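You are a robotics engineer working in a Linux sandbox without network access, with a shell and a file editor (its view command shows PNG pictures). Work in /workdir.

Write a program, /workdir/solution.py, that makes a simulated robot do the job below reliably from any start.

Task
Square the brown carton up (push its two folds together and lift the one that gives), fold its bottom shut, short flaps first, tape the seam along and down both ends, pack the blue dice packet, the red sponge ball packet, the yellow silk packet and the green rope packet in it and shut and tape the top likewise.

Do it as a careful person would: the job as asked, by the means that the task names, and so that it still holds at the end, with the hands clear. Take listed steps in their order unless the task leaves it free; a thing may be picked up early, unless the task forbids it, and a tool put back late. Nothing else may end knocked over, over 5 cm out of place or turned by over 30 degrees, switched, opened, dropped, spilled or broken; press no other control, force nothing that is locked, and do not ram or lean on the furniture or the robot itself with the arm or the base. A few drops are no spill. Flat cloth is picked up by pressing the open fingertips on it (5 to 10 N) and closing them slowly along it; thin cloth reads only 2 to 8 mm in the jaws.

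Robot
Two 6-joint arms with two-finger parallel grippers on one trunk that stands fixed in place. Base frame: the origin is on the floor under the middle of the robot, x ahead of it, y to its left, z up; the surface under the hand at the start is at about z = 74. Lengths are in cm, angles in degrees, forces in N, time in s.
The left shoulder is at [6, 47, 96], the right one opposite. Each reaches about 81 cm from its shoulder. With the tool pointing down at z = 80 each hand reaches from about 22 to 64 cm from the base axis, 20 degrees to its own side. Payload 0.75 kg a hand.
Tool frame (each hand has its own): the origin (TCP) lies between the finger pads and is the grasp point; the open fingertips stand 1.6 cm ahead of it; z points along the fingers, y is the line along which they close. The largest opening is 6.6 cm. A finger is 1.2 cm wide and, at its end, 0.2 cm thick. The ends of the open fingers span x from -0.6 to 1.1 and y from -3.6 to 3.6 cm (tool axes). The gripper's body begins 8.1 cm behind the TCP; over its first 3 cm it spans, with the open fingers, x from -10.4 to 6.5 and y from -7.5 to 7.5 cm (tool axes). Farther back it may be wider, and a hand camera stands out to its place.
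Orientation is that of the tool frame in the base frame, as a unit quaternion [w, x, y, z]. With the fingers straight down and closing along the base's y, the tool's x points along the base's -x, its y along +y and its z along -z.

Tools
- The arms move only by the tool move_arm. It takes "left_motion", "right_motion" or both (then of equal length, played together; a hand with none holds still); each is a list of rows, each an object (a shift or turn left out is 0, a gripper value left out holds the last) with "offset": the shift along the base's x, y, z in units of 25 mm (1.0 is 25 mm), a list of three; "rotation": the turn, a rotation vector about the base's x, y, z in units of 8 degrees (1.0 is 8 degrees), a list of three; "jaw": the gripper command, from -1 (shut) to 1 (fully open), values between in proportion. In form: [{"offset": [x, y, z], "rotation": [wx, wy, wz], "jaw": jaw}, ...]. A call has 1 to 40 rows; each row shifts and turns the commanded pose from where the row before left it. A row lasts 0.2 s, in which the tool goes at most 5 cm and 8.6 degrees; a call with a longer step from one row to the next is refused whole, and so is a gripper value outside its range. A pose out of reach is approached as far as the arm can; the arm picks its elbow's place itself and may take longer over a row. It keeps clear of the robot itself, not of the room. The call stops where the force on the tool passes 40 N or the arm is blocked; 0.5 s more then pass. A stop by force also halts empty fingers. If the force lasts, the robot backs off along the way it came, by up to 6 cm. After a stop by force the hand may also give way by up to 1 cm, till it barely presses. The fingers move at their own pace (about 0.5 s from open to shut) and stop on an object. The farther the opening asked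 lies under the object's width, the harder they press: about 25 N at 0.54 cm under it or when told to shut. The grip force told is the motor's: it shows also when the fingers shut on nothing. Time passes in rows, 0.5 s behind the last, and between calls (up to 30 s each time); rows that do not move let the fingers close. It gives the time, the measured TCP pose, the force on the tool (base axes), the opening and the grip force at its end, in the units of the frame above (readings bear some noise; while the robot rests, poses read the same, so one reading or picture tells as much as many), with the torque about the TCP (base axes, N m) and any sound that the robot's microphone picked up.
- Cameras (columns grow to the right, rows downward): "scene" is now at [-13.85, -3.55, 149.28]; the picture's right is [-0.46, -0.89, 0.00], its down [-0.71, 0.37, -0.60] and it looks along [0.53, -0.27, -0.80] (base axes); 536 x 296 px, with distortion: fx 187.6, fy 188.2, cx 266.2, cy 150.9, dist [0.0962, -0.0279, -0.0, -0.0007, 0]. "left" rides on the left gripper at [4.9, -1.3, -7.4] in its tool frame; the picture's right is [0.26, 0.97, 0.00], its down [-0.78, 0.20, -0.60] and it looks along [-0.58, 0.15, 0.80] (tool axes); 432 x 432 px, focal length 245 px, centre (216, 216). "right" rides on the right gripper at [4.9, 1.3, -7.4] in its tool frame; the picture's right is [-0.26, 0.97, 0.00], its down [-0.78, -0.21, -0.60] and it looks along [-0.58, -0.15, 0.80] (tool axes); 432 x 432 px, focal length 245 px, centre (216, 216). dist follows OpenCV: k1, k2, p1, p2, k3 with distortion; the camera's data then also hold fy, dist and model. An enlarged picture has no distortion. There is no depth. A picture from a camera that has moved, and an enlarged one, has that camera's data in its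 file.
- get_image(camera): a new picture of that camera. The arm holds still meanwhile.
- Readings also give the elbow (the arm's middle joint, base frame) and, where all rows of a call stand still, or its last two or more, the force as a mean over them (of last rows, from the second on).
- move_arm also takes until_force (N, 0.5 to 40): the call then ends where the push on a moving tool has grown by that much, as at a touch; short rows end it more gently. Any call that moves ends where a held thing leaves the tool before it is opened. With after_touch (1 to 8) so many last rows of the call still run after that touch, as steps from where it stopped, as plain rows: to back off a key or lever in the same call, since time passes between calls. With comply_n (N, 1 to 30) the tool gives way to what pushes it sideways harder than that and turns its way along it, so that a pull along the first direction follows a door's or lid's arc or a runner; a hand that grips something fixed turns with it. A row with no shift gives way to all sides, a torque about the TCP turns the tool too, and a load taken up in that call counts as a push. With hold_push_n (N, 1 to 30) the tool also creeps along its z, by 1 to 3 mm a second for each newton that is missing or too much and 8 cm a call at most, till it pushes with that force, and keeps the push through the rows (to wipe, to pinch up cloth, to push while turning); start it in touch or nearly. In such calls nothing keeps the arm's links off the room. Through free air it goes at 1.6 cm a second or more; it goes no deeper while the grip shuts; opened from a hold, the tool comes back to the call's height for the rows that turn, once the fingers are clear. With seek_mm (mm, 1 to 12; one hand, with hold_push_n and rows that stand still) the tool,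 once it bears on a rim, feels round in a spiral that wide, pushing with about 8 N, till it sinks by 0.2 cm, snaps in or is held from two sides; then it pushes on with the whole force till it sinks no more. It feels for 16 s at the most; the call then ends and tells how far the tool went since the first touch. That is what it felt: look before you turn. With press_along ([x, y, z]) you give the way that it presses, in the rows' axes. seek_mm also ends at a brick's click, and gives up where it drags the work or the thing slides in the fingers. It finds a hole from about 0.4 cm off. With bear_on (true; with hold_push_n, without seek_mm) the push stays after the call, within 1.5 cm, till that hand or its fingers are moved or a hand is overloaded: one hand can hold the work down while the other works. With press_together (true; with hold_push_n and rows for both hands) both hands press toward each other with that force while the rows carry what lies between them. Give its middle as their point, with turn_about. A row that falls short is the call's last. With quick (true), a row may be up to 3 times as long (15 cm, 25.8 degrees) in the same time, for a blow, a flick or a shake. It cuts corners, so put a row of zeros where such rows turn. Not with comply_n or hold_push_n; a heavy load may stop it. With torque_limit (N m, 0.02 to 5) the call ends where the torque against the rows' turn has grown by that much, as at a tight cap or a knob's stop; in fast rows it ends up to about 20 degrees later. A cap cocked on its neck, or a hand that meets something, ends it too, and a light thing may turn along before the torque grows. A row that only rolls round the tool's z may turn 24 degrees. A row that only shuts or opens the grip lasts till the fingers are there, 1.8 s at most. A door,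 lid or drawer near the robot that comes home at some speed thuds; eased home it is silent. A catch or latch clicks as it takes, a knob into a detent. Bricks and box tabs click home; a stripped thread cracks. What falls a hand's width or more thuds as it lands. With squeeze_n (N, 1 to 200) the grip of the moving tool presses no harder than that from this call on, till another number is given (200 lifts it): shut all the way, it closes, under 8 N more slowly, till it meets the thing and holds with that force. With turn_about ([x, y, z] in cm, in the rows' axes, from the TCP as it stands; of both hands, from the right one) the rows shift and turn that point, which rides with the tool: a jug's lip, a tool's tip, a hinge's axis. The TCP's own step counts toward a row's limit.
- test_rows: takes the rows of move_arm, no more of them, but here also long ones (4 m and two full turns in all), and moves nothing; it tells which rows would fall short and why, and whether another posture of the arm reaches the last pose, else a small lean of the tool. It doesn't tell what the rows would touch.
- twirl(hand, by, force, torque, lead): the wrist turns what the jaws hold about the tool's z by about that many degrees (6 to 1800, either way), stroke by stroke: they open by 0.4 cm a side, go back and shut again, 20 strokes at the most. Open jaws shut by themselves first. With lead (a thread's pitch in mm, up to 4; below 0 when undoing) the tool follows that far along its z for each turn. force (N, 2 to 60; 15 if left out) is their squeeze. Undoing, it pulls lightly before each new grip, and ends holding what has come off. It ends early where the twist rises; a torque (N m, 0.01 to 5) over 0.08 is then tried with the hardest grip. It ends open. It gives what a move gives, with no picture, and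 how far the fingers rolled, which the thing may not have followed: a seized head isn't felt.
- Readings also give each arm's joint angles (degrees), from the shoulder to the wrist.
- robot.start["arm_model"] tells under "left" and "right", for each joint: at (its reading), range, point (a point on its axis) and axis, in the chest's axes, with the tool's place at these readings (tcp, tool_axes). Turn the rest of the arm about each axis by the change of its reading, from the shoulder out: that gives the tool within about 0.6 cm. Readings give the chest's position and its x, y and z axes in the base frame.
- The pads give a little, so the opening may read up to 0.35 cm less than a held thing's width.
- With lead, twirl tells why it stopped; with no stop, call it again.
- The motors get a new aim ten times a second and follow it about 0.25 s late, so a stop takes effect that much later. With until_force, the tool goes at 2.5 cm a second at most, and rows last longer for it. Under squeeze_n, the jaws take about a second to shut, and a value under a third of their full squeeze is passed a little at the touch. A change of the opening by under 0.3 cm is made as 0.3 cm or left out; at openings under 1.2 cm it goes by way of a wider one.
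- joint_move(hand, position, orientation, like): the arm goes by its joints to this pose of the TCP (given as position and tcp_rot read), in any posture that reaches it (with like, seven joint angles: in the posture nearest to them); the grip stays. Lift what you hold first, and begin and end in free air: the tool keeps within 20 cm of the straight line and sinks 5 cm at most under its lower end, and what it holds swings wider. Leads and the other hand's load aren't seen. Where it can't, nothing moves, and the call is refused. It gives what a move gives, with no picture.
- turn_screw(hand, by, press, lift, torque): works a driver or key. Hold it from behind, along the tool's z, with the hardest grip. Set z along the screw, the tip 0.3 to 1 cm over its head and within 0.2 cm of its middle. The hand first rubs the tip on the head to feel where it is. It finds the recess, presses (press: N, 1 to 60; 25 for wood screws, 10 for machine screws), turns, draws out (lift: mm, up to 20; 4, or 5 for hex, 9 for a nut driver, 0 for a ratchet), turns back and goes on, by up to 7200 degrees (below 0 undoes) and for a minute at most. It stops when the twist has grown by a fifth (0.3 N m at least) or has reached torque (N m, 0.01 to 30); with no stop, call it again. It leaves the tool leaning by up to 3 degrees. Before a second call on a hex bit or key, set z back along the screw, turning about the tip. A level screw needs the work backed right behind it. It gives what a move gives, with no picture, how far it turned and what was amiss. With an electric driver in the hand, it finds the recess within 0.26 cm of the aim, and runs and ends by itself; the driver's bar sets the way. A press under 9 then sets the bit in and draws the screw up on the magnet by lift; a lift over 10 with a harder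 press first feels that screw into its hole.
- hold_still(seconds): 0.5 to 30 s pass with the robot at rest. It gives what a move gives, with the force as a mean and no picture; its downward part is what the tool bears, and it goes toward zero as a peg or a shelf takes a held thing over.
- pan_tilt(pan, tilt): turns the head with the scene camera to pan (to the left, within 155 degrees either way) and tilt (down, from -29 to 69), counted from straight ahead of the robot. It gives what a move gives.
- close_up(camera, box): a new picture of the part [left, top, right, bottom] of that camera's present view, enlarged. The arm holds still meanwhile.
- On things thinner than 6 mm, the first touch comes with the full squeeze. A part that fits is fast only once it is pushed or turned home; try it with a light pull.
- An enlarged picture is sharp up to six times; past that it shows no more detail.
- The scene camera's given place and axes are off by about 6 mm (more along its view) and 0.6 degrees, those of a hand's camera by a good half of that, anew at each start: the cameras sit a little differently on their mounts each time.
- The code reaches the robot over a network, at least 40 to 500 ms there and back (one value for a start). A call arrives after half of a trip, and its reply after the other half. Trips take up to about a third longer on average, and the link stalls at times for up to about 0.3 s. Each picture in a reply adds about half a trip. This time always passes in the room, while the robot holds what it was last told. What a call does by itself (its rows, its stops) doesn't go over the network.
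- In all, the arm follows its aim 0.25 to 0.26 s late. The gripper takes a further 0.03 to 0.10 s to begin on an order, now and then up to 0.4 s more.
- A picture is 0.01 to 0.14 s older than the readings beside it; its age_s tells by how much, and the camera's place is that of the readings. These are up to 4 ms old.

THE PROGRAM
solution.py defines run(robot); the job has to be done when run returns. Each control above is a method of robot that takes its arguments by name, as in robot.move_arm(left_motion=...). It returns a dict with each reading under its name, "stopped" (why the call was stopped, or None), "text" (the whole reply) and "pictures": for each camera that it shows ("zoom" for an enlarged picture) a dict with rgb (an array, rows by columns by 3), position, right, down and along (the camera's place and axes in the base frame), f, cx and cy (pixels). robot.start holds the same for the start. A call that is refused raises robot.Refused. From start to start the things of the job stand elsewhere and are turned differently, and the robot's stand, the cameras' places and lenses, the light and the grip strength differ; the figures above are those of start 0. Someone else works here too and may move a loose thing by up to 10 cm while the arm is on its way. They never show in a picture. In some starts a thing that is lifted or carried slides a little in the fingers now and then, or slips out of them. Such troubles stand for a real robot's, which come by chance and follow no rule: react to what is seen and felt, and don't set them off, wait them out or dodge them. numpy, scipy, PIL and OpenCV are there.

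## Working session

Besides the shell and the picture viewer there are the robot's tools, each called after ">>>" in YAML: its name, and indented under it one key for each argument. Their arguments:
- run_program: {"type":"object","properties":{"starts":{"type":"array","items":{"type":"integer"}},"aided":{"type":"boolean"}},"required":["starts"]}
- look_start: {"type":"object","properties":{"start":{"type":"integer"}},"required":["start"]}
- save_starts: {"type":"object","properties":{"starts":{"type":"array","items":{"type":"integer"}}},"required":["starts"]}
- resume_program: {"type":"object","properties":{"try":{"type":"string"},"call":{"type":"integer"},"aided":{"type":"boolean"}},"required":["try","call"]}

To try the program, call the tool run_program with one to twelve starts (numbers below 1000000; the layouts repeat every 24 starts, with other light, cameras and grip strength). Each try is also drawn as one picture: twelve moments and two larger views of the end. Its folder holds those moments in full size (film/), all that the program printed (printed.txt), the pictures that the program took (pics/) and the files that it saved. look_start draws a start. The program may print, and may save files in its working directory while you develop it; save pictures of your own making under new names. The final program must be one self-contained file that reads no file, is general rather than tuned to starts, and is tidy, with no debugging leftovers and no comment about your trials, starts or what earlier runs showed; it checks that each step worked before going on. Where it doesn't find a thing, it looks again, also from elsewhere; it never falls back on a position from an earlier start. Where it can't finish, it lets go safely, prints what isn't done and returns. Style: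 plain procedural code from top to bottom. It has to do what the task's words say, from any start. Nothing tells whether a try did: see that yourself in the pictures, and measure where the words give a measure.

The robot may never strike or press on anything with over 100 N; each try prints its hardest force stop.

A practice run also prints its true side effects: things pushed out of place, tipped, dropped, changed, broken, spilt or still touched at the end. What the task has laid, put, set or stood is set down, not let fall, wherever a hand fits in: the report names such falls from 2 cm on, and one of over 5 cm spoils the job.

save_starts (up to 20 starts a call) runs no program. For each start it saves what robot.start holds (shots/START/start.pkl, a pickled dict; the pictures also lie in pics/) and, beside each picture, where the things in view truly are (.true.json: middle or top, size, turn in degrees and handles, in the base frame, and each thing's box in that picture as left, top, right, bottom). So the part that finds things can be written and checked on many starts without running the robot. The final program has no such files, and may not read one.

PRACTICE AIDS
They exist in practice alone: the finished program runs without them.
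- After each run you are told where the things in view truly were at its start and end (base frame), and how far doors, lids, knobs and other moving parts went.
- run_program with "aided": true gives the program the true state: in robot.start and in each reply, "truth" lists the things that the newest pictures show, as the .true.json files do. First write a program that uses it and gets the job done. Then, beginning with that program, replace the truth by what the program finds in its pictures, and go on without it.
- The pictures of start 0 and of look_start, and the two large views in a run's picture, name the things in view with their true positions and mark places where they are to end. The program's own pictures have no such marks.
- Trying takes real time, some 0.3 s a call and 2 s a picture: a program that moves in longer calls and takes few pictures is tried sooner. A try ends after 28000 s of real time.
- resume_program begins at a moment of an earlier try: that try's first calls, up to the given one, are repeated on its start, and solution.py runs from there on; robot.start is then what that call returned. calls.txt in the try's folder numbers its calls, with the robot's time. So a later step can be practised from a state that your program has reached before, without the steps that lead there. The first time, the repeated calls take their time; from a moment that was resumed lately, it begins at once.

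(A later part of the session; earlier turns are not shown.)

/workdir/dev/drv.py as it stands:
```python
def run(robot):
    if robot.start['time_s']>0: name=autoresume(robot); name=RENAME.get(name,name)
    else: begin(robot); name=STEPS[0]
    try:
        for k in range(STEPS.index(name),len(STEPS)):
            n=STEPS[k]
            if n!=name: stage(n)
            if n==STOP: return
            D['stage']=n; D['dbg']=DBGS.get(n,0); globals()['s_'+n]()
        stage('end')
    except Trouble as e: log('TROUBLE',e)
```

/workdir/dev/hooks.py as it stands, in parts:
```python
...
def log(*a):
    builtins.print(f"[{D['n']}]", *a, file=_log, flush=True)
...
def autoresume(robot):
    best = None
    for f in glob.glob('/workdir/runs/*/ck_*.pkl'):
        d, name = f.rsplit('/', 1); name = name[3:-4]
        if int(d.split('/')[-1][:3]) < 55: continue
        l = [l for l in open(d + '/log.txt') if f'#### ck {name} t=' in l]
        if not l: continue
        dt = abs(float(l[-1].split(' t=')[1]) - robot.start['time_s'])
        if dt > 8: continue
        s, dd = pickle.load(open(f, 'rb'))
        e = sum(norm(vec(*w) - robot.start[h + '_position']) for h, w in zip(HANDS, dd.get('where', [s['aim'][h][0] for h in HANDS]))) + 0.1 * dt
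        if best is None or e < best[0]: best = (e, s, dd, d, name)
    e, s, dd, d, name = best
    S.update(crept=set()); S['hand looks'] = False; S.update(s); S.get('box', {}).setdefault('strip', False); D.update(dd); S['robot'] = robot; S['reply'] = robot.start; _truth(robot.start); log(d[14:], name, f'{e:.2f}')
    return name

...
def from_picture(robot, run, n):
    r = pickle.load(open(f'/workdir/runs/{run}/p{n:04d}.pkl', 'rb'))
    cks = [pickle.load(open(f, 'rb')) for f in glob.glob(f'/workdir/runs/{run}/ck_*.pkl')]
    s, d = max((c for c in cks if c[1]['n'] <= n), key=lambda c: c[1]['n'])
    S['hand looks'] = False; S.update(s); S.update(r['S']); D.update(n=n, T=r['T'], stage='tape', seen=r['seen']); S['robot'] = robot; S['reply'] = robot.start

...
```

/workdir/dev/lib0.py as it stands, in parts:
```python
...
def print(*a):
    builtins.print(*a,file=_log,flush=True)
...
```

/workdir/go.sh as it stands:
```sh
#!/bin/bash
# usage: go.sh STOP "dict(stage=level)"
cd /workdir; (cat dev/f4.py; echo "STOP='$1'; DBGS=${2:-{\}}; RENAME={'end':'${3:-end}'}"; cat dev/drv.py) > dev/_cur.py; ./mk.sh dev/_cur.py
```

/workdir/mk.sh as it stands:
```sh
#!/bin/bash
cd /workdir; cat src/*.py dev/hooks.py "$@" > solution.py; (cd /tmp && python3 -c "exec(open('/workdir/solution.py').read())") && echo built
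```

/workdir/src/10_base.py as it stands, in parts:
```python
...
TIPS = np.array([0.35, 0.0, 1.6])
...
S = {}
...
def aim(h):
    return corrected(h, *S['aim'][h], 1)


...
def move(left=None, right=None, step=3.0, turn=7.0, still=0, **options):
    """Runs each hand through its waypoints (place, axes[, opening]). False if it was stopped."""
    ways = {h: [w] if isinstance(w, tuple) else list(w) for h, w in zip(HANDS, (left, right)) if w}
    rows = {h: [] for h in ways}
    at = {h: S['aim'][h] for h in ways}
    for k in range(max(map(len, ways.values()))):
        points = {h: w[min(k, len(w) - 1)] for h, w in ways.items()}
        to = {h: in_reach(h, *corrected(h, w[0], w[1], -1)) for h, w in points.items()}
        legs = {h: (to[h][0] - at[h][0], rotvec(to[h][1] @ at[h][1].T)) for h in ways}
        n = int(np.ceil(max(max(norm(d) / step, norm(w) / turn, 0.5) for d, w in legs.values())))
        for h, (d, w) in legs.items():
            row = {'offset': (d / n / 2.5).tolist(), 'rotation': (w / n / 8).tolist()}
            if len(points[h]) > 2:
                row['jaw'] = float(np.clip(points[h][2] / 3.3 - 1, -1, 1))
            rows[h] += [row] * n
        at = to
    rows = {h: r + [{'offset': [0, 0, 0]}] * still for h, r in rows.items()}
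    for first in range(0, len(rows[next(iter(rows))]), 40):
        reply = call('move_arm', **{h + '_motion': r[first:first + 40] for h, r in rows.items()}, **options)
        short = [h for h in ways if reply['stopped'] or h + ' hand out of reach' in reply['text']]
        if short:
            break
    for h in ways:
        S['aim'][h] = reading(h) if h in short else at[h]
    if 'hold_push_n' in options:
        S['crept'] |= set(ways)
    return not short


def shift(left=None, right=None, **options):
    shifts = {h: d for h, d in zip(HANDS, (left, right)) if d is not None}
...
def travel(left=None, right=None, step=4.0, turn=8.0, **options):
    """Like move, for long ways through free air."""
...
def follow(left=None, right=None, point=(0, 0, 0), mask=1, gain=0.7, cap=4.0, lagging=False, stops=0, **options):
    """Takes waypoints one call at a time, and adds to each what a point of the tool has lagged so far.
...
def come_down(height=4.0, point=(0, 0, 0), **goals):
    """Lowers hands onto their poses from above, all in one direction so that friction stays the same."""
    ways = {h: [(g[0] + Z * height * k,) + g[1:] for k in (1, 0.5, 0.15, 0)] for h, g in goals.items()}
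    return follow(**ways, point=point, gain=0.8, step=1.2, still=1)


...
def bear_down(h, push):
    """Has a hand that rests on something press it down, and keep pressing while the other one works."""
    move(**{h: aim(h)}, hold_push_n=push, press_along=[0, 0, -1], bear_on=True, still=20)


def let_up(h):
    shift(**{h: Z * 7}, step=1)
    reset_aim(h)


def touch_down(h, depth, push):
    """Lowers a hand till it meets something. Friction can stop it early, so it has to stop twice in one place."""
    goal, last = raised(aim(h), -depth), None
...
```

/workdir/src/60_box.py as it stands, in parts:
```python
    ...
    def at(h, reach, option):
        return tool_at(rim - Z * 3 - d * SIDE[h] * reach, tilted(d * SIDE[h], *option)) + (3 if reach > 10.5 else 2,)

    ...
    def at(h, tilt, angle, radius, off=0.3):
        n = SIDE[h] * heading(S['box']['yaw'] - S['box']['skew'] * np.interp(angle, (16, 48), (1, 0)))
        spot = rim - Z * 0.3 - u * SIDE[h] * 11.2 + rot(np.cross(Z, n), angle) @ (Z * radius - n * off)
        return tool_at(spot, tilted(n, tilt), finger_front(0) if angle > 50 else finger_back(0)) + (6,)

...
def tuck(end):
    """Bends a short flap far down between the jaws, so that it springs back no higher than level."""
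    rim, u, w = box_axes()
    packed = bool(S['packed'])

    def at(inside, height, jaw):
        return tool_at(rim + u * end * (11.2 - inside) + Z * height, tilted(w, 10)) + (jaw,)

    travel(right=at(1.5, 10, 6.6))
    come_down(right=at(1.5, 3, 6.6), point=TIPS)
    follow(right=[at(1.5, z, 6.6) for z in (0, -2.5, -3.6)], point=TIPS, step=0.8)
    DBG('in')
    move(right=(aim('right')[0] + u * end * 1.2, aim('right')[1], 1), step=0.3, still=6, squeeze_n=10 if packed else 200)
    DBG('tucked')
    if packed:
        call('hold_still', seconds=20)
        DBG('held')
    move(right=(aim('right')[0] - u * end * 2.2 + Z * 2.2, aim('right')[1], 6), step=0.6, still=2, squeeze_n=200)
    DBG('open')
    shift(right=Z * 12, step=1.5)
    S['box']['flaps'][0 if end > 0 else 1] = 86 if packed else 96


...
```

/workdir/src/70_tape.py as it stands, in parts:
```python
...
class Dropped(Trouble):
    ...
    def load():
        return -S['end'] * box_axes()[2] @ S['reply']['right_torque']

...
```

```bash
cd /workdir && cat src/70_tape.py
```

```text
# ---------------------------------------------------------------- taping

# For a strip that starts at the far end (1) or the near one (-1): where the pads take the handle in the gun's axes,
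# the hand's roll on it, and how far the lifted gun then swivels about the pads. For the far end the handle comes to
# bear on the hand; for the near one it has to swing clear of it, or the wrist could not get there.
GUN_GRIPS = {1: (vec(-4.8, -1.8, -1.1), 180, 48), -1: (vec(-10.4, -1.8, -0.5), 0, 82)}
PADS = vec(0.3, 0, 1.2)

# Tries at a strip: how far to the left of the seam, how far down the end, and the torque that presses the roller on.
STRIPS = ((-0.4, 5.6, 1.0), (0.3, 6.0, 1.25), (-1.1, 5.2, 1.0), (-0.4, 6.5, 1.25))


class Dropped(Trouble):
    """The tape gun has left the jaws."""


def gun_in_hand(swivel, slide=0.0, depth=0.0, twist=0.0):
    """The roller's middle and the gun's axes in the right tool's frame."""
    spot, roll, _ = S['hold']
    G = rot(Z, roll - 180) @ rot(vec(0, 1, 0), -swivel) @ rot(Z, twist) @ np.diag([1.0, -1.0, -1.0])
    return PADS + G @ (GUN_ROLLER - spot - vec(slide, 0, depth)), G


def measure_gun():
    """Finds how the gun sits in the jaws, from its red handle and its orange tape."""
    p, R = pose('right')
    cam = look_at(p + R @ (S['grip'][0] - S['grip'][1] @ (GUN_ROLLER + vec(3, 0, 0))), 19)
    maps = colours(cam['rgb'])
    clear = 1 - maps['robot']
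    red, orange = (2 * maps['red'] - 1) * clear, (2 * maps['orange'] - 1) * (1 - maps['red']) * clear
    area = (cam['f'] / norm(p - cam['place'])) ** 2
    loose = vec(20, 1, 1, 1.2)

    def score(x):
        roller, G = gun_in_hand(*x)
        handle, *tape = (p + (roller + (solid - GUN_ROLLER) @ G.T) @ R.T for solid in (GUN_HANDLE, GUN_ROLL, GUN_TAPE))
        fit = (silhouette(cam, [handle]) * red).sum() + (silhouette(cam, tape) * orange).sum()
        return fit / area - 0.5 * norm((x - S['seat']) / loose) ** 2

    first = max((S['seat'] + vec(a, 0, 0, 0) for a in range(-50, 26, 2)), key=score)
    S['seat'], best = climb(score, first, vec(2, 0.7, 0.5, 1.5))
    S['grip'] = gun_in_hand(*S['seat'])
    return best


def hanging(lined_up):
    """The right hand's pose with the gun hanging low over the table, turned for its strip or as it is laid down."""
    spot, roll, swivel = S['hold']
    p = vec(49, S['box']['rim'][1] - 37, TABLE + 3.7 + (15.35 - spot[0]) * sind(swivel) + 2.5 * cosd(swivel))
    return p, tilted(heading(bearing(p - shoulder('right'))), 0, -85 if lined_up else roll - 20)


def gun_grip(place, yaw, tilt=5.0):
    spot, roll, _ = S['hold']
    return tool_at(place + rot(Z, yaw) @ spot, tilted(heading(yaw), tilt, roll), PADS)


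def holds_gun():
    return 1.4 < gap('right') < 3.3


def mind_gun():
    if not holds_gun():
        raise Dropped('the tape gun slipped out of the jaws')


def carry_gun(goal, step=2, turn=5):
    mind_gun()
    travel(right=goal, step=step, turn=turn)
    mind_gun()


def lift_gun():
    """Lets the gun swivel down in the jaws as it is lifted."""
    S['busy'].add('right')
    S['seat'] = vec(S['hold'][2], 0, 0, 0)
    S['grip'] = gun_in_hand(*S['seat'])
    shift(right=Z * 8, step=1, still=3)
    shift(right=Z * (hanging(False)[0] - aim('right')[0])[2], step=2, still=3)
    carry_gun(hanging(False))


def swivel_gun():
    """Tips the hand so that a gun which the pads hold too stiffly swivels the rest of the way."""
    measure_gun()
    lack = max(0, S['hold'][2] - S['seat'][0])
    p, R = hanging(True)
    carry_gun((p, R @ rot(vec(0, -1, 0), lack)))
    S['seat'][0] += lack
    S['grip'] = gun_in_hand(*S['seat'])


def let_gun_go():
    jaws('right', 5.6)
    relax('right')
    shift(right=Z * 12, step=2)
    park('right')
    S['busy'].discard('right')


def put_gun_back(turned_over=False):
    """Sets the gun's head down first and draws the handle down after it.

    A gun that is turned over hangs with its head backward, so the hand tilts that forward till it has landed.
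    """
    place, yaw = S['gun rest']
    length = 15.35 - S['hold'][0][0] - S['seat'][1]

    def at(slope):
        tilt = np.interp(slope, (20, 55), (0, 50)) * turned_over
        ahead = length * max(0, 1 - 1.25 * cosd(slope)) - 0.08 * tilt
        return gun_grip(place + heading(yaw) * ahead + Z * (length * sind(slope) + 2.2 * cosd(slope) - 1.7), yaw, 5 + tilt)

    way, goal = [at(a) for a in np.linspace(min(90, S['seat'][0] + 10), 9, 8)], gun_grip(place, yaw)
    carry_gun(hanging(False), 4, 8)
    for height in (0, 1, 2):
        carry_gun(raised(way[0], 2 + height))
        if move(right=[raised(w, height) for w in way] + [raised(goal, 1.5)], step=1, still=2):
            break
    mind_gun()
    move(right=goal, step=0.3, until_force=12)
    DBG('laid', at=goal[0])
    let_gun_go()


def pick_gun_up(place, yaw, face):
    """Takes a fallen gun by the end of its handle, so that it hangs straight and can be laid down either way up.

    False if the hand cannot get there.
    """
    spot = GUN_GRIPS[-1][0]

    def grip(roll, lean, tilt):
        return tool_at(place + rot(Z, yaw) @ (spot * vec(1, cosd(face), 1)),
                       rot(heading(yaw), lean) @ tilted(heading(yaw), tilt, roll), PADS)

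    options = [(roll, lean, tilt) for roll in (0, 180) for lean in range(-32, 33, 8) for tilt in range(-20, 21, 10)]
    k, fault = roomiest([grip(*option) for option in options])
    DBG('fallen', options[k], fault)
    if fault > 1.5:
        return False
    p, R = grip(*options[k])
    travel(right=[(level(p - R[:, 2] * 18, 102), R, 5.3), (p - R[:, 2] * 10, R)], still=2)
    place, yaw = gun_near(place, yaw, face)
    p, R = grip(*options[k])
    follow(right=[(p - R[:, 2] * back, R) for back in (8, 5, 2.5, 1, 0)], gain=0.8, step=1.2, still=1)
    jaws('right', 0, 6)
    DBG('gripped', at=p)
    mind_gun()
    S['hold'] = spot, (options[k][0] + face) % 360, 90
    shift(right=Z * 1.5 - R[:, 2] * FLAT * 8, step=1)
    lift_gun()
    return True


def drag_gun(place, yaw):
    """Drags a fallen gun past the box toward its resting place, with the fingertips on its roll."""
    roll = level(place + heading(yaw) * 3.5, TABLE + 6.5)
    drag(roll, vec(roll[0], min(roll[1], S['box']['rim'][1] - 22), 0), S['gun rest'][0])


def tip_gun(place, yaw, face):
    """Slides a gun that stands on edge to its resting place and rolls it onto its plate. False if that is too far."""
    pitch, height = GUN_FACES[face]
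    handle = rot(vec(0, -1, 0), pitch) @ rot(vec(1, 0, 0), face) @ vec(-9, -1.8, 0)
    rest, rest_yaw = S['gun rest']

    def grip(t, turn, roll):
        a = yaw + np.clip(wrap(rest_yaw - yaw), -90, 90) * t
        foot = level(place + (rest - place) * t + heading(a) * handle[0], TABLE) + heading(a + face) * 2.5
        B = rot(heading(a), -turn * np.sign(face))
        return tool_at(foot + B @ (Z * (height + handle[2]) - heading(a + face) * 2.5), B @ tilted(heading(a), 5, roll), PADS)

    steps = ((0, 0), (0.5, 0), (1, 0), (1, 16), (1, 32), (1, 48))
    way = min(([grip(*step, roll) for step in steps] for roll in (0, 180)), key=lambda way: max(cramp(*w) for w in way))
    DBG('tip', [cramp(*w) for w in way], at=place)
    if norm(place - rest) > 18 or max(cramp(*w) for w in way) > 3:
        return False
    travel(right=raised(way[0], 15) + (6.6,))
    come_down(6, right=way[0])
    jaws('right', 0, 5)
    move(right=way, step=0.8, turn=4, still=2)
    DBG('tipped', at=place)
    jaws('right', 6.6, 5)
    shift(right=-aim('right')[1][:, 2] * 5, step=1)
    park('right')
    return True


def tidy_gun():
    """Sees to it that the gun lies hub up at its resting place."""
    for _ in range(7):
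        place, yaw, face = insist('the tape gun', find_gun)
        if face == 0 and gun_is_handy(place, yaw, 4):
            return place, yaw
        try:
            if face == 0 and norm(place - S['gun rest'][0]) < 13 and abs(wrap(yaw - S['gun rest'][1])) < 60:
                slide_gun(*S['gun rest'])
            elif abs(face) != 90 and pick_gun_up(place, yaw, face):
                put_gun_back(face == 180)
            elif abs(face) != 90 or not tip_gun(place, yaw, face):
                drag_gun(place, yaw)
        except Dropped:
            let_gun_go()
    raise Trouble('I cannot lay the fallen tape gun back')


def take_gun():
    for _ in range(4):
        place, yaw = tidy_gun()
        S['hold'] = GUN_GRIPS[S['end']]
        grip = gun_grip(place, yaw)
        travel(right=raised(grip, 14) + (5.3,))
        follow(right=[raised(grip, z) for z in (11, 9)], step=1.2, still=1)
        come_down(5, right=gun_grip(*gun_near(place, yaw, 0)))
        jaws('right', 0, 6)
        DBG('gripped', at=grip[0])
        if holds_gun() and gun_lies_at(place, yaw):
            return lift_gun()
        let_gun_go()
    raise Trouble('I cannot take the tape gun')


def roller():
    p, R = pose('right')
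    return p + R @ S['grip'][0]


def roller_at(place, lean, cant=0.0):
    """The right hand's pose for a place of the roller.

    That is counted from the middle of the rim: toward the end where the strip starts, to the left and up.
    The handle leans the way that the strip runs, and cants to the right. Pressing on a wall cocks it in
    the jaws, which the hand makes up for there.
    """
    rim, u, w = box_axes()
    out, (roller, G) = u * S['end'], S['grip']
    gun = rot(u, cant) @ rot(-w * S['end'], lean) @ np.column_stack([-Z, out, -w * S['end']])
    gun = gun @ rot(vec(1, 0, 0), 5 if place[2] < 0.5 else 0)
    return tool_at(rim + np.column_stack([out, w, Z]) @ place, gun @ G.T, roller)


def roll_along(way, lean, cant=0.0, push=0.0, **options):
    """Leads the roller through some places, with the hand's lag made up for.

    The push aims beyond the wall. In that direction the soft wrist is left to give way, which presses the roller on
    and also swivels the gun a little to the right.
    """
    _, u, w = box_axes()
    for place in way:
        mind_gun()
        p, R = roller_at(vec(*place) + vec(-push, 0.2 * max(push, 0), 0), lean, cant)
        goal = p + R @ S['grip'][0]
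        move(right=tool_at(goal + S['lag'], turned(S['twist']) @ R, S['grip'][0]), step=0.6, turn=2.5, **options)
        miss, askew = goal - roller(), rotvec(R @ pose('right')[1].T)
        if push:
            miss = u * (u @ (p - pose('right')[0])) + w * (w @ miss) / 2 + Z * miss[2]
            askew -= w * (w @ askew)
        S['lag'] = np.clip(S['lag'] + 0.6 * miss * (FLAT if 'hold_push_n' in options else 1), -4, 4)
        S['twist'] = np.clip(S['twist'] + 0.6 * askew, -12, 12)
        DBG_ROLL(vec(*place), lean, push)


def bring_gun(aside):
    """Holds the roller just off an end of the box. Gives the gun's lean and cant there."""
    lean = 3 if upright() else -1 if S['end'] > 0 else -3
    height = S['end'] - 1
    S.update(lag=np.zeros(3), twist=np.zeros(3))
    carry_gun(hanging(True), 4, 8)
    if S['end'] < 0:
        swivel_gun()
    carry_gun(roller_at(vec(15.5, -18, height + 2), lean, 8))
    measure_gun()
    cant = next((k for k in range(10) if stretch('right', *roller_at(vec(12.6, 0, -1), lean, k)) < 58
                 and inverse('right', *roller_at(vec(12.6, 0, -1), lean, k))[4] < 119), 10)
    DBG('cant', cant)
    move(right=roller_at(vec(15.5, aside, height), lean, cant + 3), step=2, still=2)
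    roll_along([(15.5, aside, height)] * 2, lean, cant + 2)
    measure_gun()
    return lean, cant


def roll_up_end(aside, depth, torque, lean, cant):
    """Starts a strip well down an end of the box and rolls it up to the rim. Gives the push there."""
    def load():
        return -S['end'] * box_axes()[2] @ S['reply']['right_torque']

    roll_along([(14.8, aside, z) for z in (S['end'] - 2, -3.5, 1 - depth, -depth)], lean, cant)
    for push in np.arange(-1, 5.7, 0.6):
        roll_along([(12.6, aside, -depth)], lean, cant, push, still=2)
        if load() > torque - 0.15:
            break
    for z in np.linspace(-depth, -0.7, 7)[1:]:
        roll_along([(12.6, aside, z)], lean, cant, push, still=2)
        push = np.clip(push + np.clip(torque - load(), -0.4, 0.4), 0.3, 6)
    return push


def roll_along_seam(aside, lean, cant, push):
    """Goes on from the far end over the rim and along the seam. The left hand makes way for it halfway."""
    press = {'hold_push_n': 6, 'press_along': [0, 0, -1]}
    roll_along([(12.6, aside, 0)], lean + 3, cant, push / 2)
    S['lag'] *= vec(0.5, 0.5, 1)
    roll_along([(12.4, aside, 1.5)], 7, cant)
    roll_along([(11.6, aside, 3)], 11, cant / 2)
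    roll_along([(10.8, aside, 4)], 15)
    measure_gun()

    # The roller may slip off while it presses the tape on the rim, so it is set down once more behind that.
    roll_along([(10.6, aside, z) for z in (3.3, 2.3)], 15)
    roll_along([(10.6, aside, 1.6)], 15, still=9, **press)
    roll_along([(10.6, aside, 5), (9, aside, 4.5), (9, aside, 3.3), (9, aside, 2.3)], 15)
    roll_along([(9, aside, 1.6)], 15, still=9, **press)
    roll_along([(x, aside, 1.6) for x in (8, 6.8, 5.2)], 15, **press)
    S['box']['strip'] = True
    let_up('left')
    hold_top(0, 5.5, 0, 10)
    measure_gun()
    top = roller()[2]
    for x in (3.2, 1.3, -0.6, -2.5, -4.4, -6.3, -8.2, -9.4, -10.3):
        roll_along([(x, aside, 1.6)], 15, **press)
        if roller()[2] < top - 0.6:
            break


def lay_strip(end, seam, aside, depth, torque):
    """Tapes one end of the box, and the seam after it if asked. Taking the gun aside snaps the tape off.

    A gun that has slid out to the fingertips would fall at the first push, so it is laid down to be taken anew.
    """
    S['end'] = end
    if 'left' not in S['busy']:
        hold_top(*((-4.5, 0, 6.6, 18) if end > 0 else (2, 2.5, 6.6, 17)))
    see_box()
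    _, u, w = box_axes()
    try:
        take_gun()
        stance = bring_gun(aside)
        firm = S['seat'][2] < 2
        if firm:
            push = roll_up_end(aside, depth, torque, *stance)
            if seam:
                roll_along_seam(aside, *stance, push)
            shift(right=Z * 10 if seam else u * end * (push + 3) - Z * 0.5, step=1)
        shift(right=-w * 18, step=1.5)
        carry_gun(hanging(True))
        reset_aim('right')
        put_gun_back()
    except Dropped:
        let_gun_go()
        leave_top()
        tidy_gun()
        if not S['box']['strip']:
            S['box'] = insist('the box', likeliest_box, dict(S['box'], flaps=vec(90, 90, 50, 50)), S['box'])
            return fold_long_flaps()
    else:
        if firm:
            leave_top()
    see_box()


def shows_tape(cam, first, last, contrast=0.12):
    """Whether a picture shows tape all the way from one point of the box to another, by its left edge."""
    line = np.linspace(first, last, int(norm(last - first) * 5))
    across = np.outer(np.arange(-1.2, 6, 0.1), box_axes()[2])
    red = sample(colours(cam['rgb'])['r'], project(cam, line[:, None] + across))
    step = max((red[:, k:k + 12].mean(1) - red[:, k + 18:k + 30].mean(1) for k in range(42)), key=np.mean)
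    log('   taped', np.round(100 * ndimage.uniform_filter1d(step, 4)).astype(int)[::max(1, len(line) // 14)])
    return ndimage.uniform_filter1d(step, 4).min() > contrast


def is_taped(end, seam):
    """Looks at the seam or at an end. On the upright box the tape there has to meet the bottom's."""
    rim, u, w = box_axes()
    tail = [rim + u * end * 11.4 - Z * depth for depth in (1, 6 if upright() else 4.7)]
    if seam:
        return shows_tape(look_at(rim - u * 3, 14), rim + u * 10.2 + Z * 0.2, rim - u * 10.2 + Z * 0.2)
    if end < 0:
        return shows_tape(look_at(rim - u * 3, 14), *tail)
    R = pointing(w * cosd(35) - Z * sind(35), u)
    travel(right=[(rim + u * 15.5 - w * k + Z * z, R) for k, z in ((15, 12), (7, 2))], still=2)
    cam = hand_view('right')
    shift(right=Z * 10 - w * 8)
    park('right')
    return shows_tape(cam, *tail, contrast=0.04)


def tape_seam():
    """Tapes the flaps that the left hand holds down.

    The jaws can only press the roller on an end with the gun hanging, so each end gets a strip that starts there.
    """
    for end, seam in ((1, True), (1, False), (-1, False)):
        tries = list(STRIPS)
        while 'left' in S['busy'] or not is_taped(end, seam):
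            if not tries:
                raise Trouble('the tape does not stick all the way')
            lay_strip(end, seam, *tries.pop(0))
    S['box']['taped'] = True
```

```bash
cd /workdir && sed -n '262,350p' runs/160_start93/calls.txt | cut -c1-150 | grep -v "^$" | awk '{print}' | head -95
```

```text
262 490.0 s move_arm
263 491.6 s move_arm
264 492.8 s move_arm
265 494.0 s move_arm
266 495.2 s move_arm
267 496.4 s move_arm
268 497.6 s move_arm
269 498.8 s move_arm
270 500.0 s move_arm
271 504.8 s move_arm
272 506.4 s move_arm
273 507.9 s move_arm
274 511.5 s move_arm
275 511.6 s close_up
276 514.5 s close_up
277 518.9 s close_up
278 521.3 s close_up
279 522.0 s close_up
280 527.9 s move_arm
281 529.3 s move_arm
282 530.5 s move_arm
283 530.6 s get_image
284 532.3 s move_arm
285 533.7 s move_arm
286 534.9 s move_arm
287 535.9 s move_arm
288 538.3 s move_arm
289 538.4 s close_up
290 541.5 s move_arm
291 543.7 s move_arm
292 545.5 s move_arm
293 553.3 s move_arm
294 557.5 s move_arm
295 557.6 s close_up
296 560.9 s move_arm
297 561.8 s move_arm
298 563.1 s move_arm
299 563.2 s close_up
300 566.9 s move_arm
301 571.1 s move_arm
302 578.9 s move_arm
303 581.9 s move_arm
304 586.9 s move_arm
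305 588.4 s move_arm
306 590.0 s move_arm
307 590.8 s move_arm
308 592.8 s move_arm
309 594.4 s move_arm
310 599.6 s move_arm
311 599.8 s close_up
312 602.6 s close_up
313 605.4 s close_up
314 606.1 s close_up
315 611.9 s move_arm
316 613.4 s move_arm
317 614.5 s move_arm
318 614.6 s get_image
319 616.4 s move_arm
320 617.8 s move_arm
321 619.0 s move_arm
322 620.0 s move_arm
323 622.2 s move_arm
324 622.3 s close_up
325 625.4 s move_arm
326 627.6 s move_arm
327 629.5 s move_arm
328 637.3 s move_arm
329 641.5 s move_arm
330 641.6 s close_up
331 644.8 s move_arm
332 645.6 s move_arm
333 646.4 s move_arm
334 646.5 s close_up
335 650.1 s move_arm
336 654.3 s move_arm
337 662.3 s move_arm
338 665.4 s move_arm
339 669.0 s move_arm
340 670.5 s move_arm
341 672.5 s move_arm
342 673.3 s move_arm
343 675.3 s move_arm
344 676.9 s move_arm
345 682.1 s move_arm
346 682.2 s close_up
347 684.9 s close_up
348 687.6 s close_up
349 688.2 s close_up
350 694.2 s move_arm
```

```bash
cd /workdir && python3 - <<'E'
import pickle,glob,numpy as np
for f in sorted(glob.glob('runs/160_start93/p0*.pkl')):
    n=int(f[-8:-4])
    if 270<n<445:
        r=pickle.load(open(f,'rb')); q=r['reply']; T=r['T']
        print(n, r['by'][1:3], q['left_position'], q['left_wrist_force'], [ (k[13:18],t['now']) for k,t in T.items() if 'now' in t and 'bottom' in k], q['right_finger_gap'])
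E
cat dev/pp.py | head -30
```

```text
275 ['call', 'look_at'] [36.86, -16.23, 93.57] [-0.7, 0.6, 21.0] [('left ', 95.1), ('front', 90.4), ('back ', 90.4), ('right', 94.8)] 6.6
276 ['call', 'look_at'] [36.86, -16.23, 93.57] [-0.7, 0.6, 21.0] [('left ', 95.1), ('front', 90.4), ('back ', 90.4), ('right', 94.8)] 6.6
277 ['call', 'look_at'] [36.86, -16.23, 93.57] [-0.7, 0.6, 21.0] [('left ', 95.1), ('front', 90.4), ('back ', 90.4), ('right', 94.8)] 6.6
278 ['call', 'look_at'] [36.86, -16.23, 93.57] [-0.7, 0.6, 21.0] [('left ', 95.1), ('front', 90.4), ('back ', 90.4), ('right', 94.8)] 6.6
279 ['call', 'look_at'] [36.86, -16.23, 93.57] [-0.7, 0.6, 21.0] [('left ', 95.1), ('front', 90.4), ('back ', 90.4), ('right', 94.8)] 6.6
283 ['call', 'hand_view'] [36.81, -16.27, 93.59] [0.1, 0.4, 20.4] [('left ', 95.1), ('front', 90.4), ('back ', 90.4), ('right', 94.8)] 5.29
289 ['call', 'look_at'] [36.8, -16.28, 93.58] [1.6, -4.7, 21.8] [('left ', 95.1), ('front', 90.4), ('back ', 90.4), ('right', 94.8)] 2.19
295 ['call', 'look_at'] [36.78, -16.28, 93.59] [1.6, -3.7, 22.2] [('left ', 95.0), ('front', 90.4), ('back ', 90.5), ('right', 94.8)] 2.16
299 ['call', 'look_at'] [36.77, -16.28, 93.59] [1.1, -1.8, 21.1] [('left ', 95.0), ('front', 90.4), ('back ', 90.5), ('right', 94.8)] 2.16
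311 ['call', 'look_at'] [36.83, -16.44, 94.17] [2.1, -4.6, 2.3] [('left ', 93.2), ('front', 83.1), ('back ', 86.0), ('right', 94.8)] 6.58
312 ['call', 'look_at'] [36.83, -16.44, 94.17] [2.1, -4.6, 2.3] [('left ', 93.2), ('front', 82.3), ('back ', 85.6), ('right', 94.8)] 6.58
313 ['call', 'look_at'] [36.83, -16.44, 94.17] [2.1, -4.6, 2.3] [('left ', 93.2), ('front', 81.6), ('back ', 85.2), ('right', 94.8)] 6.58
314 ['call', 'look_at'] [36.83, -16.44, 94.17] [2.1, -4.6, 2.3] [('left ', 93.2), ('front', 81.5), ('back ', 85.1), ('right', 94.8)] 6.58
318 ['call', 'hand_view'] [36.79, -16.46, 94.39] [2.0, -3.1, 3.4] [('left ', 93.2), ('front', 80.0), ('back ', 84.2), ('right', 94.8)] 5.27
324 ['call', 'look_at'] [36.78, -16.47, 94.45] [1.0, -2.3, 2.8] [('left ', 93.2), ('front', 79.2), ('back ', 83.7), ('right', 94.8)] 2.19
330 ['call', 'look_at'] [36.76, -16.47, 94.56] [0.3, -1.8, 3.8] [('left ', 93.1), ('front', 78.0), ('back ', 83.0), ('right', 94.8)] 2.16
334 ['call', 'look_at'] [36.76, -16.47, 94.58] [0.8, -1.1, 3.6] [('left ', 93.1), ('front', 77.8), ('back ', 82.9), ('right', 94.8)] 2.16
346 ['call', 'look_at'] [36.73, -16.67, 95.12] [1.2, -2.2, 2.6] [('left ', 93.1), ('front', 70.1), ('back ', 78.0), ('right', 94.7)] 6.58
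347 ['call', 'look_at'] [36.73, -16.67, 95.12] [1.2, -2.2, 2.6] [('left ', 93.1), ('front', 69.5), ('back ', 77.5), ('right', 94.7)] 6.58
348 ['call', 'look_at'] [36.73, -16.67, 95.12] [1.2, -2.2, 2.6] [('left ', 93.1), ('front', 69.1), ('back ', 77.1), ('right', 94.7)] 6.58
349 ['call', 'look_at'] [36.73, -16.67, 95.12] [1.2, -2.2, 2.6] [('left ', 93.1), ('front', 69.0), ('back ', 77.0), ('right', 94.7)] 6.58
353 ['call', 'hand_view'] [36.71, -16.67, 95.24] [0.9, -2.9, 2.3] [('left ', 93.1), ('front', 68.1), ('back ', 76.4), ('right', 94.7)] 5.27
359 ['call', 'look_at'] [36.72, -16.66, 95.27] [0.3, -1.4, 2.7] [('left ', 93.1), ('front', 67.7), ('back ', 76.1), ('right', 94.7)] 2.19
365 ['call', 'look_at'] [36.74, -16.68, 95.3] [0.4, -1.1, 2.9] [('left ', 93.1), ('front', 67.3), ('back ', 75.8), ('right', 94.7)] 2.19
369 ['call', 'look_at'] [36.74, -16.69, 95.31] [-0.2, -0.7, 1.6] [('left ', 93.1), ('front', 67.2), ('back ', 75.7), ('right', 94.7)] 2.19
396 ['call', 'look_at'] [35.82, -17.09, 95.38] [-1.9, 0.3, 2.8] [('left ', 93.0), ('front', 61.7), ('back ', 72.8), ('right', 94.7)] 2.19
420 ['call', 'look_at'] [42.21, -10.86, 93.95] [2.3, -1.9, 12.7] [('left ', 92.6), ('front', 53.3), ('back ', 90.4), ('right', 94.3)] 2.19
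439 ['call', 'look_at'] [27.29, 49.14, 103.47] [7.2, 1.1, 1.6] [('left ', 92.6), ('front', 52.7), ('back ', 53.3), ('right', 94.3)] 6.58
440 ['call', 'look_at'] [27.29, 49.14, 103.47] [7.2, 1.1, 1.6] [('left ', 92.6), ('front', 52.7), ('back ', 53.3), ('right', 94.3)] 6.58
441 ['call', 'look_at'] [27.29, 49.14, 103.47] [7.2, 1.1, 1.6] [('left ', 92.6), ('front', 52.7), ('back ', 53.3), ('right', 94.3)] 6.58
import sys
exec(open('/workdir/dev/off.py').read())
ims=[]
for a in sys.argv[1:]:
    d,n=a.split(':'); r=pickle.load(open(glob.glob(f'/workdir/runs/{d}/p{int(n):04d}.pkl')[0],'rb')); cam=use(r); im=cam['rgb'].copy()
    if r['cam']=='right' and 'is_taped' in r['by']:
        rim,u,w=box_axes()
        for k in (4.8,-4.8): line(im,cam,[rim+u*11.4-Z*1+w*k,rim+u*11.4-Z*(6 if upright() else 4.7)+w*k])
    text(im,a); ims.append(im)
tile(ims,2 if len(ims)<5 else 3,scale=1 if len(ims)<5 else 0.8)
```

```bash
cd /workdir && cat src/25_seebox.py; grep -n "bear_down\|let_up" src/*.py; python3 - <<'E'
import re,glob,collections,numpy as np
R=collections.defaultdict(list)
for f in glob.glob('runs/155_*/log.txt')+glob.glob('runs/160_*/log.txt'):
    if any(k in f for k in ('t92','t93','t54')): continue
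    st=''
    for l in open(f):
        m=re.search(r'#### ck (\w+)',l)
        if m: st=m[1]
        m=re.search(r'\] box .*fit ([\d.]+)',l)
        if m: R[st].append(float(m[1]))
for k,v in R.items(): print(k,len(v),np.percentile(v,[0,5,50,100]).round(2))
E
```

```text
# ---------------------------------------------------------------- finding the box

# The box is known by the middle of its rim, the heading of its length, the skew of its short walls and
# how far its four upper flaps are folded in: far short, near short, left long, right long.
RIM_UPSIDE_DOWN = TABLE + 17.6
RIM_UPRIGHT = TABLE + 10.3
SLANTS = 16


def line_maps(rgb):
    """For each slant of a line in the picture, how plainly an edge of that slant runs through each pixel."""
    maps = colours(rgb)
    layers = np.dstack([maps['light'], 2 * maps['r'], 2 * maps['b']])
    y, x = np.mgrid[-10:11, -10:11]
    steps = []
    for a in np.arange(SLANTS) * 180 / SLANTS:
        along, across = x * cosd(a) + y * sind(a), y * cosd(a) - x * sind(a)
        kernel = across * np.exp(-(along / 4.5) ** 2 / 2 - (across / 0.9) ** 2 / 2)
        steps.append(np.linalg.norm(cv2.filter2D(layers, -1, kernel / np.abs(kernel).sum()), axis=2))
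    steps = np.array(steps)
    plain = steps ** 2 / (steps ** 2 + (3 * np.median(steps)) ** 2)
    clear = 1 - cv2.dilate(cv2.medianBlur(maps['robot'], 5), np.ones((7, 7)))
    return (plain - 0.6 * ndimage.gaussian_filter(plain, (0, 7, 7)) - 0.1) * clear


def panels(box):
    """The middles and the two half sides of the four walls and the four upper flaps."""
    u, w = heading(box['yaw']), heading(box['yaw'] + 90)
    rim, up, depth = box['rim'], Z, box['rim'][2] - TABLE
    if box['lying']:
        rim, up, w, depth = level(rim - w * 5.05, TABLE + 0.2 + 7.65 * cosd(box['skew'])), -w, Z, 17.5
    v = w * cosd(box['skew']) + u * sind(box['skew'])
    out = u * cosd(box['skew']) - w * sind(box['skew'])
    hinges = rim + np.array([u * 11.2, u * -11.2, v * 7.65, v * -7.65])
    halves = np.array([v * 7.65] * 2 + [u * 11.2] * 2)
    flaps = 3.7 * (np.outer(cosd(box['flaps']), up) - sind(box['flaps'])[:, None] * [out, -out, w, -w])
    if box['strip']:
        flaps[2:] *= 0.71
    return (np.vstack([hinges - up * depth / 2, hinges + flaps - np.outer((0.35, 0.35, 0, 0), up)]),
            np.vstack([halves, halves * 0.975]), np.vstack([[up * depth / 2] * 4, flaps]))


def box_edges(cam, box):
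    """Points along the edges of the box that a camera sees, their slant in the picture and their weight."""
    middles, a, b = panels(box)
    t = np.linspace(-0.9, 0.9, 10)[:, None, None]
    points = np.array([middles + a + b * t, middles - a + b * t, middles + b + a * t, middles - b + a * t])
    steps = np.diff(project(cam, points[:, [0, -1]]), axis=1) / 9
    weights = np.ones((4, 10, 8)) * np.linalg.norm(steps, axis=-1)
    weights[:2, :, :4] *= 0.5
    weights[2, :, :4] *= np.minimum(1, 0.1 + np.abs(box['flaps']) / 45)
    weights[3, :, 4:] = 0
    weights[..., 4:6] *= min(box['flaps'][2:]) < 75
    slants = np.round(np.arctan2(steps[..., 1], steps[..., 0]) * SLANTS / np.pi).astype(int) % SLANTS
    rays, normals = points.reshape(-1, 3) - cam['place'], np.cross(a, b)
    reach = ((middles - cam['place']) * normals).sum(1) / (rays @ normals.T + 1e-9)
    hidden = reach < 0.997
    for side in (a, b):
        hidden &= np.abs(reach * (rays @ side.T) - ((middles - cam['place']) * side).sum(1)) < (side ** 2).sum(1)
    shown = ~hidden.any(1) & (weights.ravel() > 0)
    return points.reshape(-1, 3)[shown], np.repeat(slants, 10, axis=1).ravel()[shown], weights.ravel()[shown]


def fit_box(cam, expected, reach, turn, bent):
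    """The box that explains a picture best within a reach and a turn of the expected one, and how well.

    bent lists the flaps that may stand far from their expected angle.
    """
    sharp = line_maps(cam['rgb'])
    soft = ndimage.gaussian_filter(sharp, (0, 1.6, 1.6))
    scale = 100 * cam['f'] / norm(expected['rim'] - cam['place'])
    shut = min(expected['flaps'][2:]) > 75
    doubt = vec(6, 6, 20, 3 if expected['taped'] else 15, *[25 if k in bent else 4 for k in range(4)])

    def changed(x):
        return dict(expected, rim=expected['rim'] + level(x, 0), yaw=expected['yaw'] + x[2],
                    skew=expected['skew'] + x[3], flaps=expected['flaps'] + x[4:] * [not shut, not shut, 1, 1])

    def score(x, lines=soft):
        points, slants, weights = box_edges(cam, changed(x))
        uv = project(cam, points)
        fit = ndimage.map_coordinates(lines, [slants, uv[:, 1], uv[:, 0]], order=1) @ weights
        return fit / scale - 0.02 * np.log1p((x / doubt) ** 2).sum()

    shifts = np.array([(x, y, 0) for x in np.arange(-reach, reach + 0.1, 0.6) for y in np.arange(-reach, reach + 0.1, 0.5)])
    rough = []
    for yaw in np.arange(-turn, turn + 1, 3):
        for skew in [0] if expected['taped'] or shut else range(-12, 45 if expected['lying'] or turn > 15 else 29, 4):
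            x = vec(0, 0, yaw, skew - expected['skew'], 0, 0, 0, 0)
            points, slants, weights = box_edges(cam, changed(x))
            uv = np.clip(np.round(project(cam, points + shifts[:, None])).astype(int), 0, np.array(soft.shape[:0:-1]) - 1)
            x[:2] = shifts[(soft[slants, uv[..., 1], uv[..., 0]] @ weights).argmax(), :2]
            rough.append(x)
    fits = []
    for x in sorted(rough, key=score)[-5:]:
        for k in range(4, 8):
            angles = np.arange(-100 if k - 4 in bent else -60, 121, 4) - expected['flaps'][k - 4]
            x = max((np.r_[x[:k], a, x[k + 1:]] for a in [0, *angles]), key=score)
        x, _ = climb(score, x, vec(0.5, 0.5, 2, 3, 4, 4, 4, 4), 2)
        fits.append(climb(lambda x: score(x, sharp), x, vec(0.25, 0.25, 1, 1.5, 3, 3, 3, 3), 3))
    x, fit = max(fits, key=lambda f: f[1])
    return changed(x), fit


def find_box(box, bent=(), turns=(15, 9, 9)):
    """The box as the scene camera shows it, if it is in about the given state; else None."""
    for turn in turns:
        cam = look_at(level(box['rim'], box['rim'][2] - 3), 22)
        found, fit = fit_box(cam, box, 10 if turn > 9 else 3, turn, bent)
        if norm(found['rim'] - box['rim']) < 5 and abs(found['yaw'] - box['yaw']) < turn - 2:
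            break
        box = dict(box, rim=found['rim'], yaw=found['yaw'])
    least = 0.22 if S['busy'] else 0.33 if min(box['flaps'][2:]) > 75 else 0.5
    return dict(found, fit=fit) if fit > least else None


def likeliest_box(*states):
    """The box in the first of some states if that fits plainly, or else in the one that fits best."""
    found = []
    for state in states:
        found += filter(None, [find_box(state)])
        if found and found[0]['fit'] > 0.7:
            break
    return max(found, key=lambda box: box['fit'], default=None)


def see_box(*bent):
    """Measures the standing box, some of whose flaps have been bent since it was last seen.

    If it is not where it was left, it is looked for all over the work place, also with these flaps still up.
    """
    box = S['box']
    unbent = vec(*[0 if k in bent else angle for k, angle in enumerate(box['flaps'])])

    def guesses():
        yield find_box(box, bent)
        for place in (box['rim'], (38, -31), (38, -11), (50, -21)):
            fits = [find_box(dict(box, rim=level(place, box['rim'][2]), yaw=-48, flaps=flaps), bent, (90, 9, 9))
                    for flaps in ([box['flaps'], unbent] if bent else [unbent])]
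            yield max(filter(None, fits), key=lambda found: found['fit'], default=None)

    S['box'] = insist('the box as it should stand now', lambda: next(filter(None, guesses()), None))
src/10_base.py:292:def bear_down(h, push):
src/10_base.py:297:def let_up(h):
src/60_box.py:254:    bear_down('left', push)
src/60_box.py:260:    let_up('left')
src/70_tape.py:318:    let_up('left')
square 21 [0.76 0.76 0.89 1.06]
stand 21 [0.81 0.86 0.91 1.04]
short 63 [0.77 0.81 0.93 1.01]
tuck 44 [0.77 0.79 0.89 1.19]
long 42 [0.4  0.42 0.51 0.62]
tape 88 [0.42 0.49 0.74 0.94]
flip 21 [0.85 0.87 0.93 1.  ]
flare 21 [0.95 0.95 1.05 1.15]
pack 134 [0.26 0.85 0.96 1.06]
short2 42 [0.85 0.87 1.   1.06]
tuck2 69 [0.85 0.92 1.02 1.12]
long2 42 [0.33 0.38 0.44 0.53]
tape2 95 [0.36 0.41 0.69 0.85]
```

```bash
cd /workdir && python3 - <<'E'
import re,glob,collections,numpy as np
n=0;low=[]
for f in sorted(glob.glob('runs/1[3-6]*/log.txt')):
    st=''
    for l in open(f):
        m=re.search(r'#### ck (\w+)',l)
        if m: st=m[1]
        m=re.search(r'\] box .*fit ([\d.]+) (?:err \[\s*(\S+)\s+(\S+)\s*\])?\s*(\S+) skew \S+ \[(.*?)\]',l)
        if m:
            fl=[int(x) for x in m[5].split()]
            e=np.hypot(float(m[2]),float(m[3])) if m[2] else 0
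            if min(fl[2:])<=75 and e<1.6 and abs(float(m[4]))<5 and 'TILT' not in l:
                n+=1
                if float(m[1])<0.74: low.append((f[5:17],st,m[1],fl))
print(n,len(low))
for x in low[:45]: print(x)
E
```

```text
1439 110
('139_start10/', 'long', '0.51', [90, 90, 41, 85])
('139_start11/', 'long', '0.51', [90, 88, 48, 89])
('139_start12/', 'long', '0.47', [91, 90, 43, 88])
('139_start14/', 'long', '0.49', [91, 88, 50, 83])
('139_start16/', 'long', '0.53', [91, 90, 48, 88])
('139_start16/', 'long2', '0.47', [90, 89, 69, 91])
('139_start2/l', 'long', '0.41', [91, 90, 45, 85])
('139_start5/l', 'long', '0.47', [91, 87, 47, 88])
('139_start6/l', 'long', '0.50', [91, 90, 46, 81])
('139_start8/l', 'long', '0.55', [90, 90, 51, 85])
('139_start8/l', 'long2', '0.43', [88, 88, 55, 88])
('139_start9/l', 'long', '0.40', [91, 87, 70, 93])
('140_start15/', 'tidy', '0.73', [90, 90, 52, 53])
('140_start15/', 'tidy', '0.38', [90, 87, 75, 92])
('141_start0/l', 'long', '0.51', [90, 90, 52, 83])
('141_start10/', 'long', '0.50', [91, 85, 40, 92])
('141_start10/', 'long2', '0.39', [90, 87, 66, 89])
('141_start14/', 'long', '0.54', [90, 90, 46, 87])
('141_start14/', 'long2', '0.47', [85, 89, 73, 90])
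('141_start19/', 'square', '0.38', [0, 1, -1, 26])
('141_start19/', 'square', '0.28', [-1, 1, 0, 1])
('141_start19/', 'square', '0.73', [0, 0, -1, 1])
('141_start19/', 'long2', '0.39', [90, 88, 61, 89])
('141_start20/', 'long', '0.49', [90, 89, 52, 91])
('141_start21/', 'long', '0.47', [90, 88, 45, 90])
('141_start3/l', 'long', '0.52', [90, 89, 50, 84])
('141_start3/l', 'long2', '0.45', [88, 88, 58, 89])
('141_start4/l', 'long2', '0.39', [88, 87, 42, 86])
('146_start11/', 'long', '0.52', [90, 87, 49, 85])
('146_start12/', 'short', '0.72', [0, 0, -1, 3])
('146_start12/', 'long', '0.49', [91, 88, 87, 16])
('146_start15/', 'long2', '0.38', [88, 87, 66, 88])
('146_start2/l', 'long', '0.49', [92, 90, 41, 88])
('146_start20/', 'long', '0.47', [89, 90, 42, 87])
('146_start20/', 'long2', '0.41', [88, 86, 60, 82])
('146_start21/', 'long', '0.50', [90, 89, 55, 87])
('146_start21/', 'long2', '0.44', [90, 89, 46, 91])
('146_start22/', 'long', '0.59', [91, 90, 90, 17])
('146_start22/', 'long2', '0.43', [87, 86, 72, 85])
('146_start5/l', 'long', '0.41', [90, 90, 41, 88])
('146_start8/l', 'long2', '0.42', [88, 82, 53, 91])
('151_start25/', 'long2', '0.42', [91, 90, 56, 92])
('151_start26/', 'square', '0.40', [0, 0, 4, 2])
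('151_start26/', 'square', '0.43', [0, 1, 1, 1])
('151_start26/', 'long', '0.53', [90, 87, 74, 89])
```

```bash
cd /workdir && cat src/90_run.py && python3 - <<'E'
p='src/10_base.py'; s=open(p).read()
s=s.replace("""    if 'hold_push_n' in options:
        S['crept'] |= set(ways)
    return not short
""","""    if 'hold_push_n' in options:
        S['crept'] |= set(ways)
    for h in set(S['bearing']) - set(ways) if reply['stopped'] else ():
        bear_down(h, S['bearing'][h])
    return not short
""")
s=s.replace('''    """Has a hand that rests on something press it down, and keep pressing while the other one works."""
    move(**{h: aim(h)}, hold_push_n=push, press_along=[0, 0, -1], bear_on=True, still=20)


def let_up(h):
''','''    """Has a hand that rests on something press it down, and keep pressing while the other one works.

    A stop of the other hand ends that push, so move renews it.
    """
    move(**{h: aim(h)}, hold_push_n=push, press_along=[0, 0, -1], bear_on=True, still=20)
    S['bearing'][h] = push


def let_up(h):
    S['bearing'].pop(h, None)
''')
open(p,'w').write(s)
p='src/60_box.py'; s=open(p).read()
s=s.replace("""    travel(right=at(1.5, 10, 6.6))
    come_down(right=at(1.5, 3, 6.6), point=TIPS)
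    follow(right=[at(1.5, z, 6.6) for z in (0, -2.5, -3.6)], point=TIPS, step=0.8)
""","""    travel(right=at(-0.4, 11, 6.6))
    come_down(right=at(-0.4, 4.2, 6.6), point=TIPS)
    follow(right=[at(*spot, 6.6) for spot in ((0.2, 2.8), (1, 1.4), (1.5, 0), (1.5, -2.5), (1.5, -3.6))], point=TIPS, step=0.8)
""")
open(p,'w').write(s)
p='src/25_seebox.py'; s=open(p).read()
s=s.replace("""    least = 0.22 if S['busy'] else 0.33 if min(box['flaps'][2:]) > 75 else 0.5
""","""    wide_open = max(box['flaps'][2:]) < 25 and not box['lying']
    least = 0.22 if S['busy'] else 0.33 if min(box['flaps'][2:]) > 75 else 0.69 if wide_open else 0.5
""")
open(p,'w').write(s)
p='dev/hooks.py'; s=open(p).read()
s=s.replace("S.update(crept=set()); S['hand looks'] = False; S.update(s);","S.update(crept=set(), bearing={}); S['hand looks'] = False; S.update(s);")
s=s.replace("    S['hand looks'] = False; S.update(s); S.update(r['S'])","    S['hand looks'] = False; S['bearing'] = {}; S.update(s); S.update(r['S'])")
open(p,'w').write(s)
E
```

```text
# ---------------------------------------------------------------- the job

def begin(robot):
    S.update(robot=robot, reply=robot.start, lens=np.zeros(6), offsets={h: np.zeros(6) for h in HANDS}, busy=set(),
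             crept=set(), packed=set())
    S['aim'], S['hand looks'] = {h: reading(h) for h in HANDS}, False
    park(*HANDS)
    call('pan_tilt', pan=-15, tilt=48)
    S['scene'] = call('get_image', camera='scene')['pictures']['scene']


def shut_flaps():
    fold_short_flaps()
    tuck_short_flaps()
    fold_long_flaps()


def let_go():
    """Lays down what the hands hold and takes them clear."""
    if 'right' in S['busy']:
        with suppress(Dropped):
            shift(right=Z * (108 - pose('right')[0][2]), step=1.5)
            put_gun_back()
    relax(*HANDS)
    for h in HANDS:
        jaws(h, 6.6, squeeze_n=200)
    park(*HANDS)
    S['busy'].clear()


def run(robot):
    steps = [('finding the things', (calibrate, survey, make_room)),
             ('squaring the carton up', (square_up, stand_up)),
             ('folding its bottom shut', (shut_flaps,)),
             ('taping its bottom', (tape_seam,)),
             ('packing it', (turn_over, spread_long_flaps, pack)),
             ('folding its top shut', (shut_flaps,)),
             ('taping its top', (tape_seam,))]
    begin(robot)
    try:
        while steps:
            for action in steps[0][1]:
                action()
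            steps.pop(0)
    except (Trouble, robot.Refused) as trouble:
        print(f'Stopped, as {trouble}. Not done:', ', '.join(what for what, _ in steps))
        with suppress(Trouble, robot.Refused):
            let_go()
    try:
        if 'gun home' in S:
            slide_gun(*S['gun home'])
    except (Trouble, robot.Refused) as trouble:
        print(f'The tape gun is not back at its place, as {trouble}.')
```

```bash
cd /workdir && sed -i "s/crept=set(), packed=set())/crept=set(), bearing={}, packed=set())/" src/90_run.py && ./go.sh long "dict(tuck=1)"
```

```text
built
```

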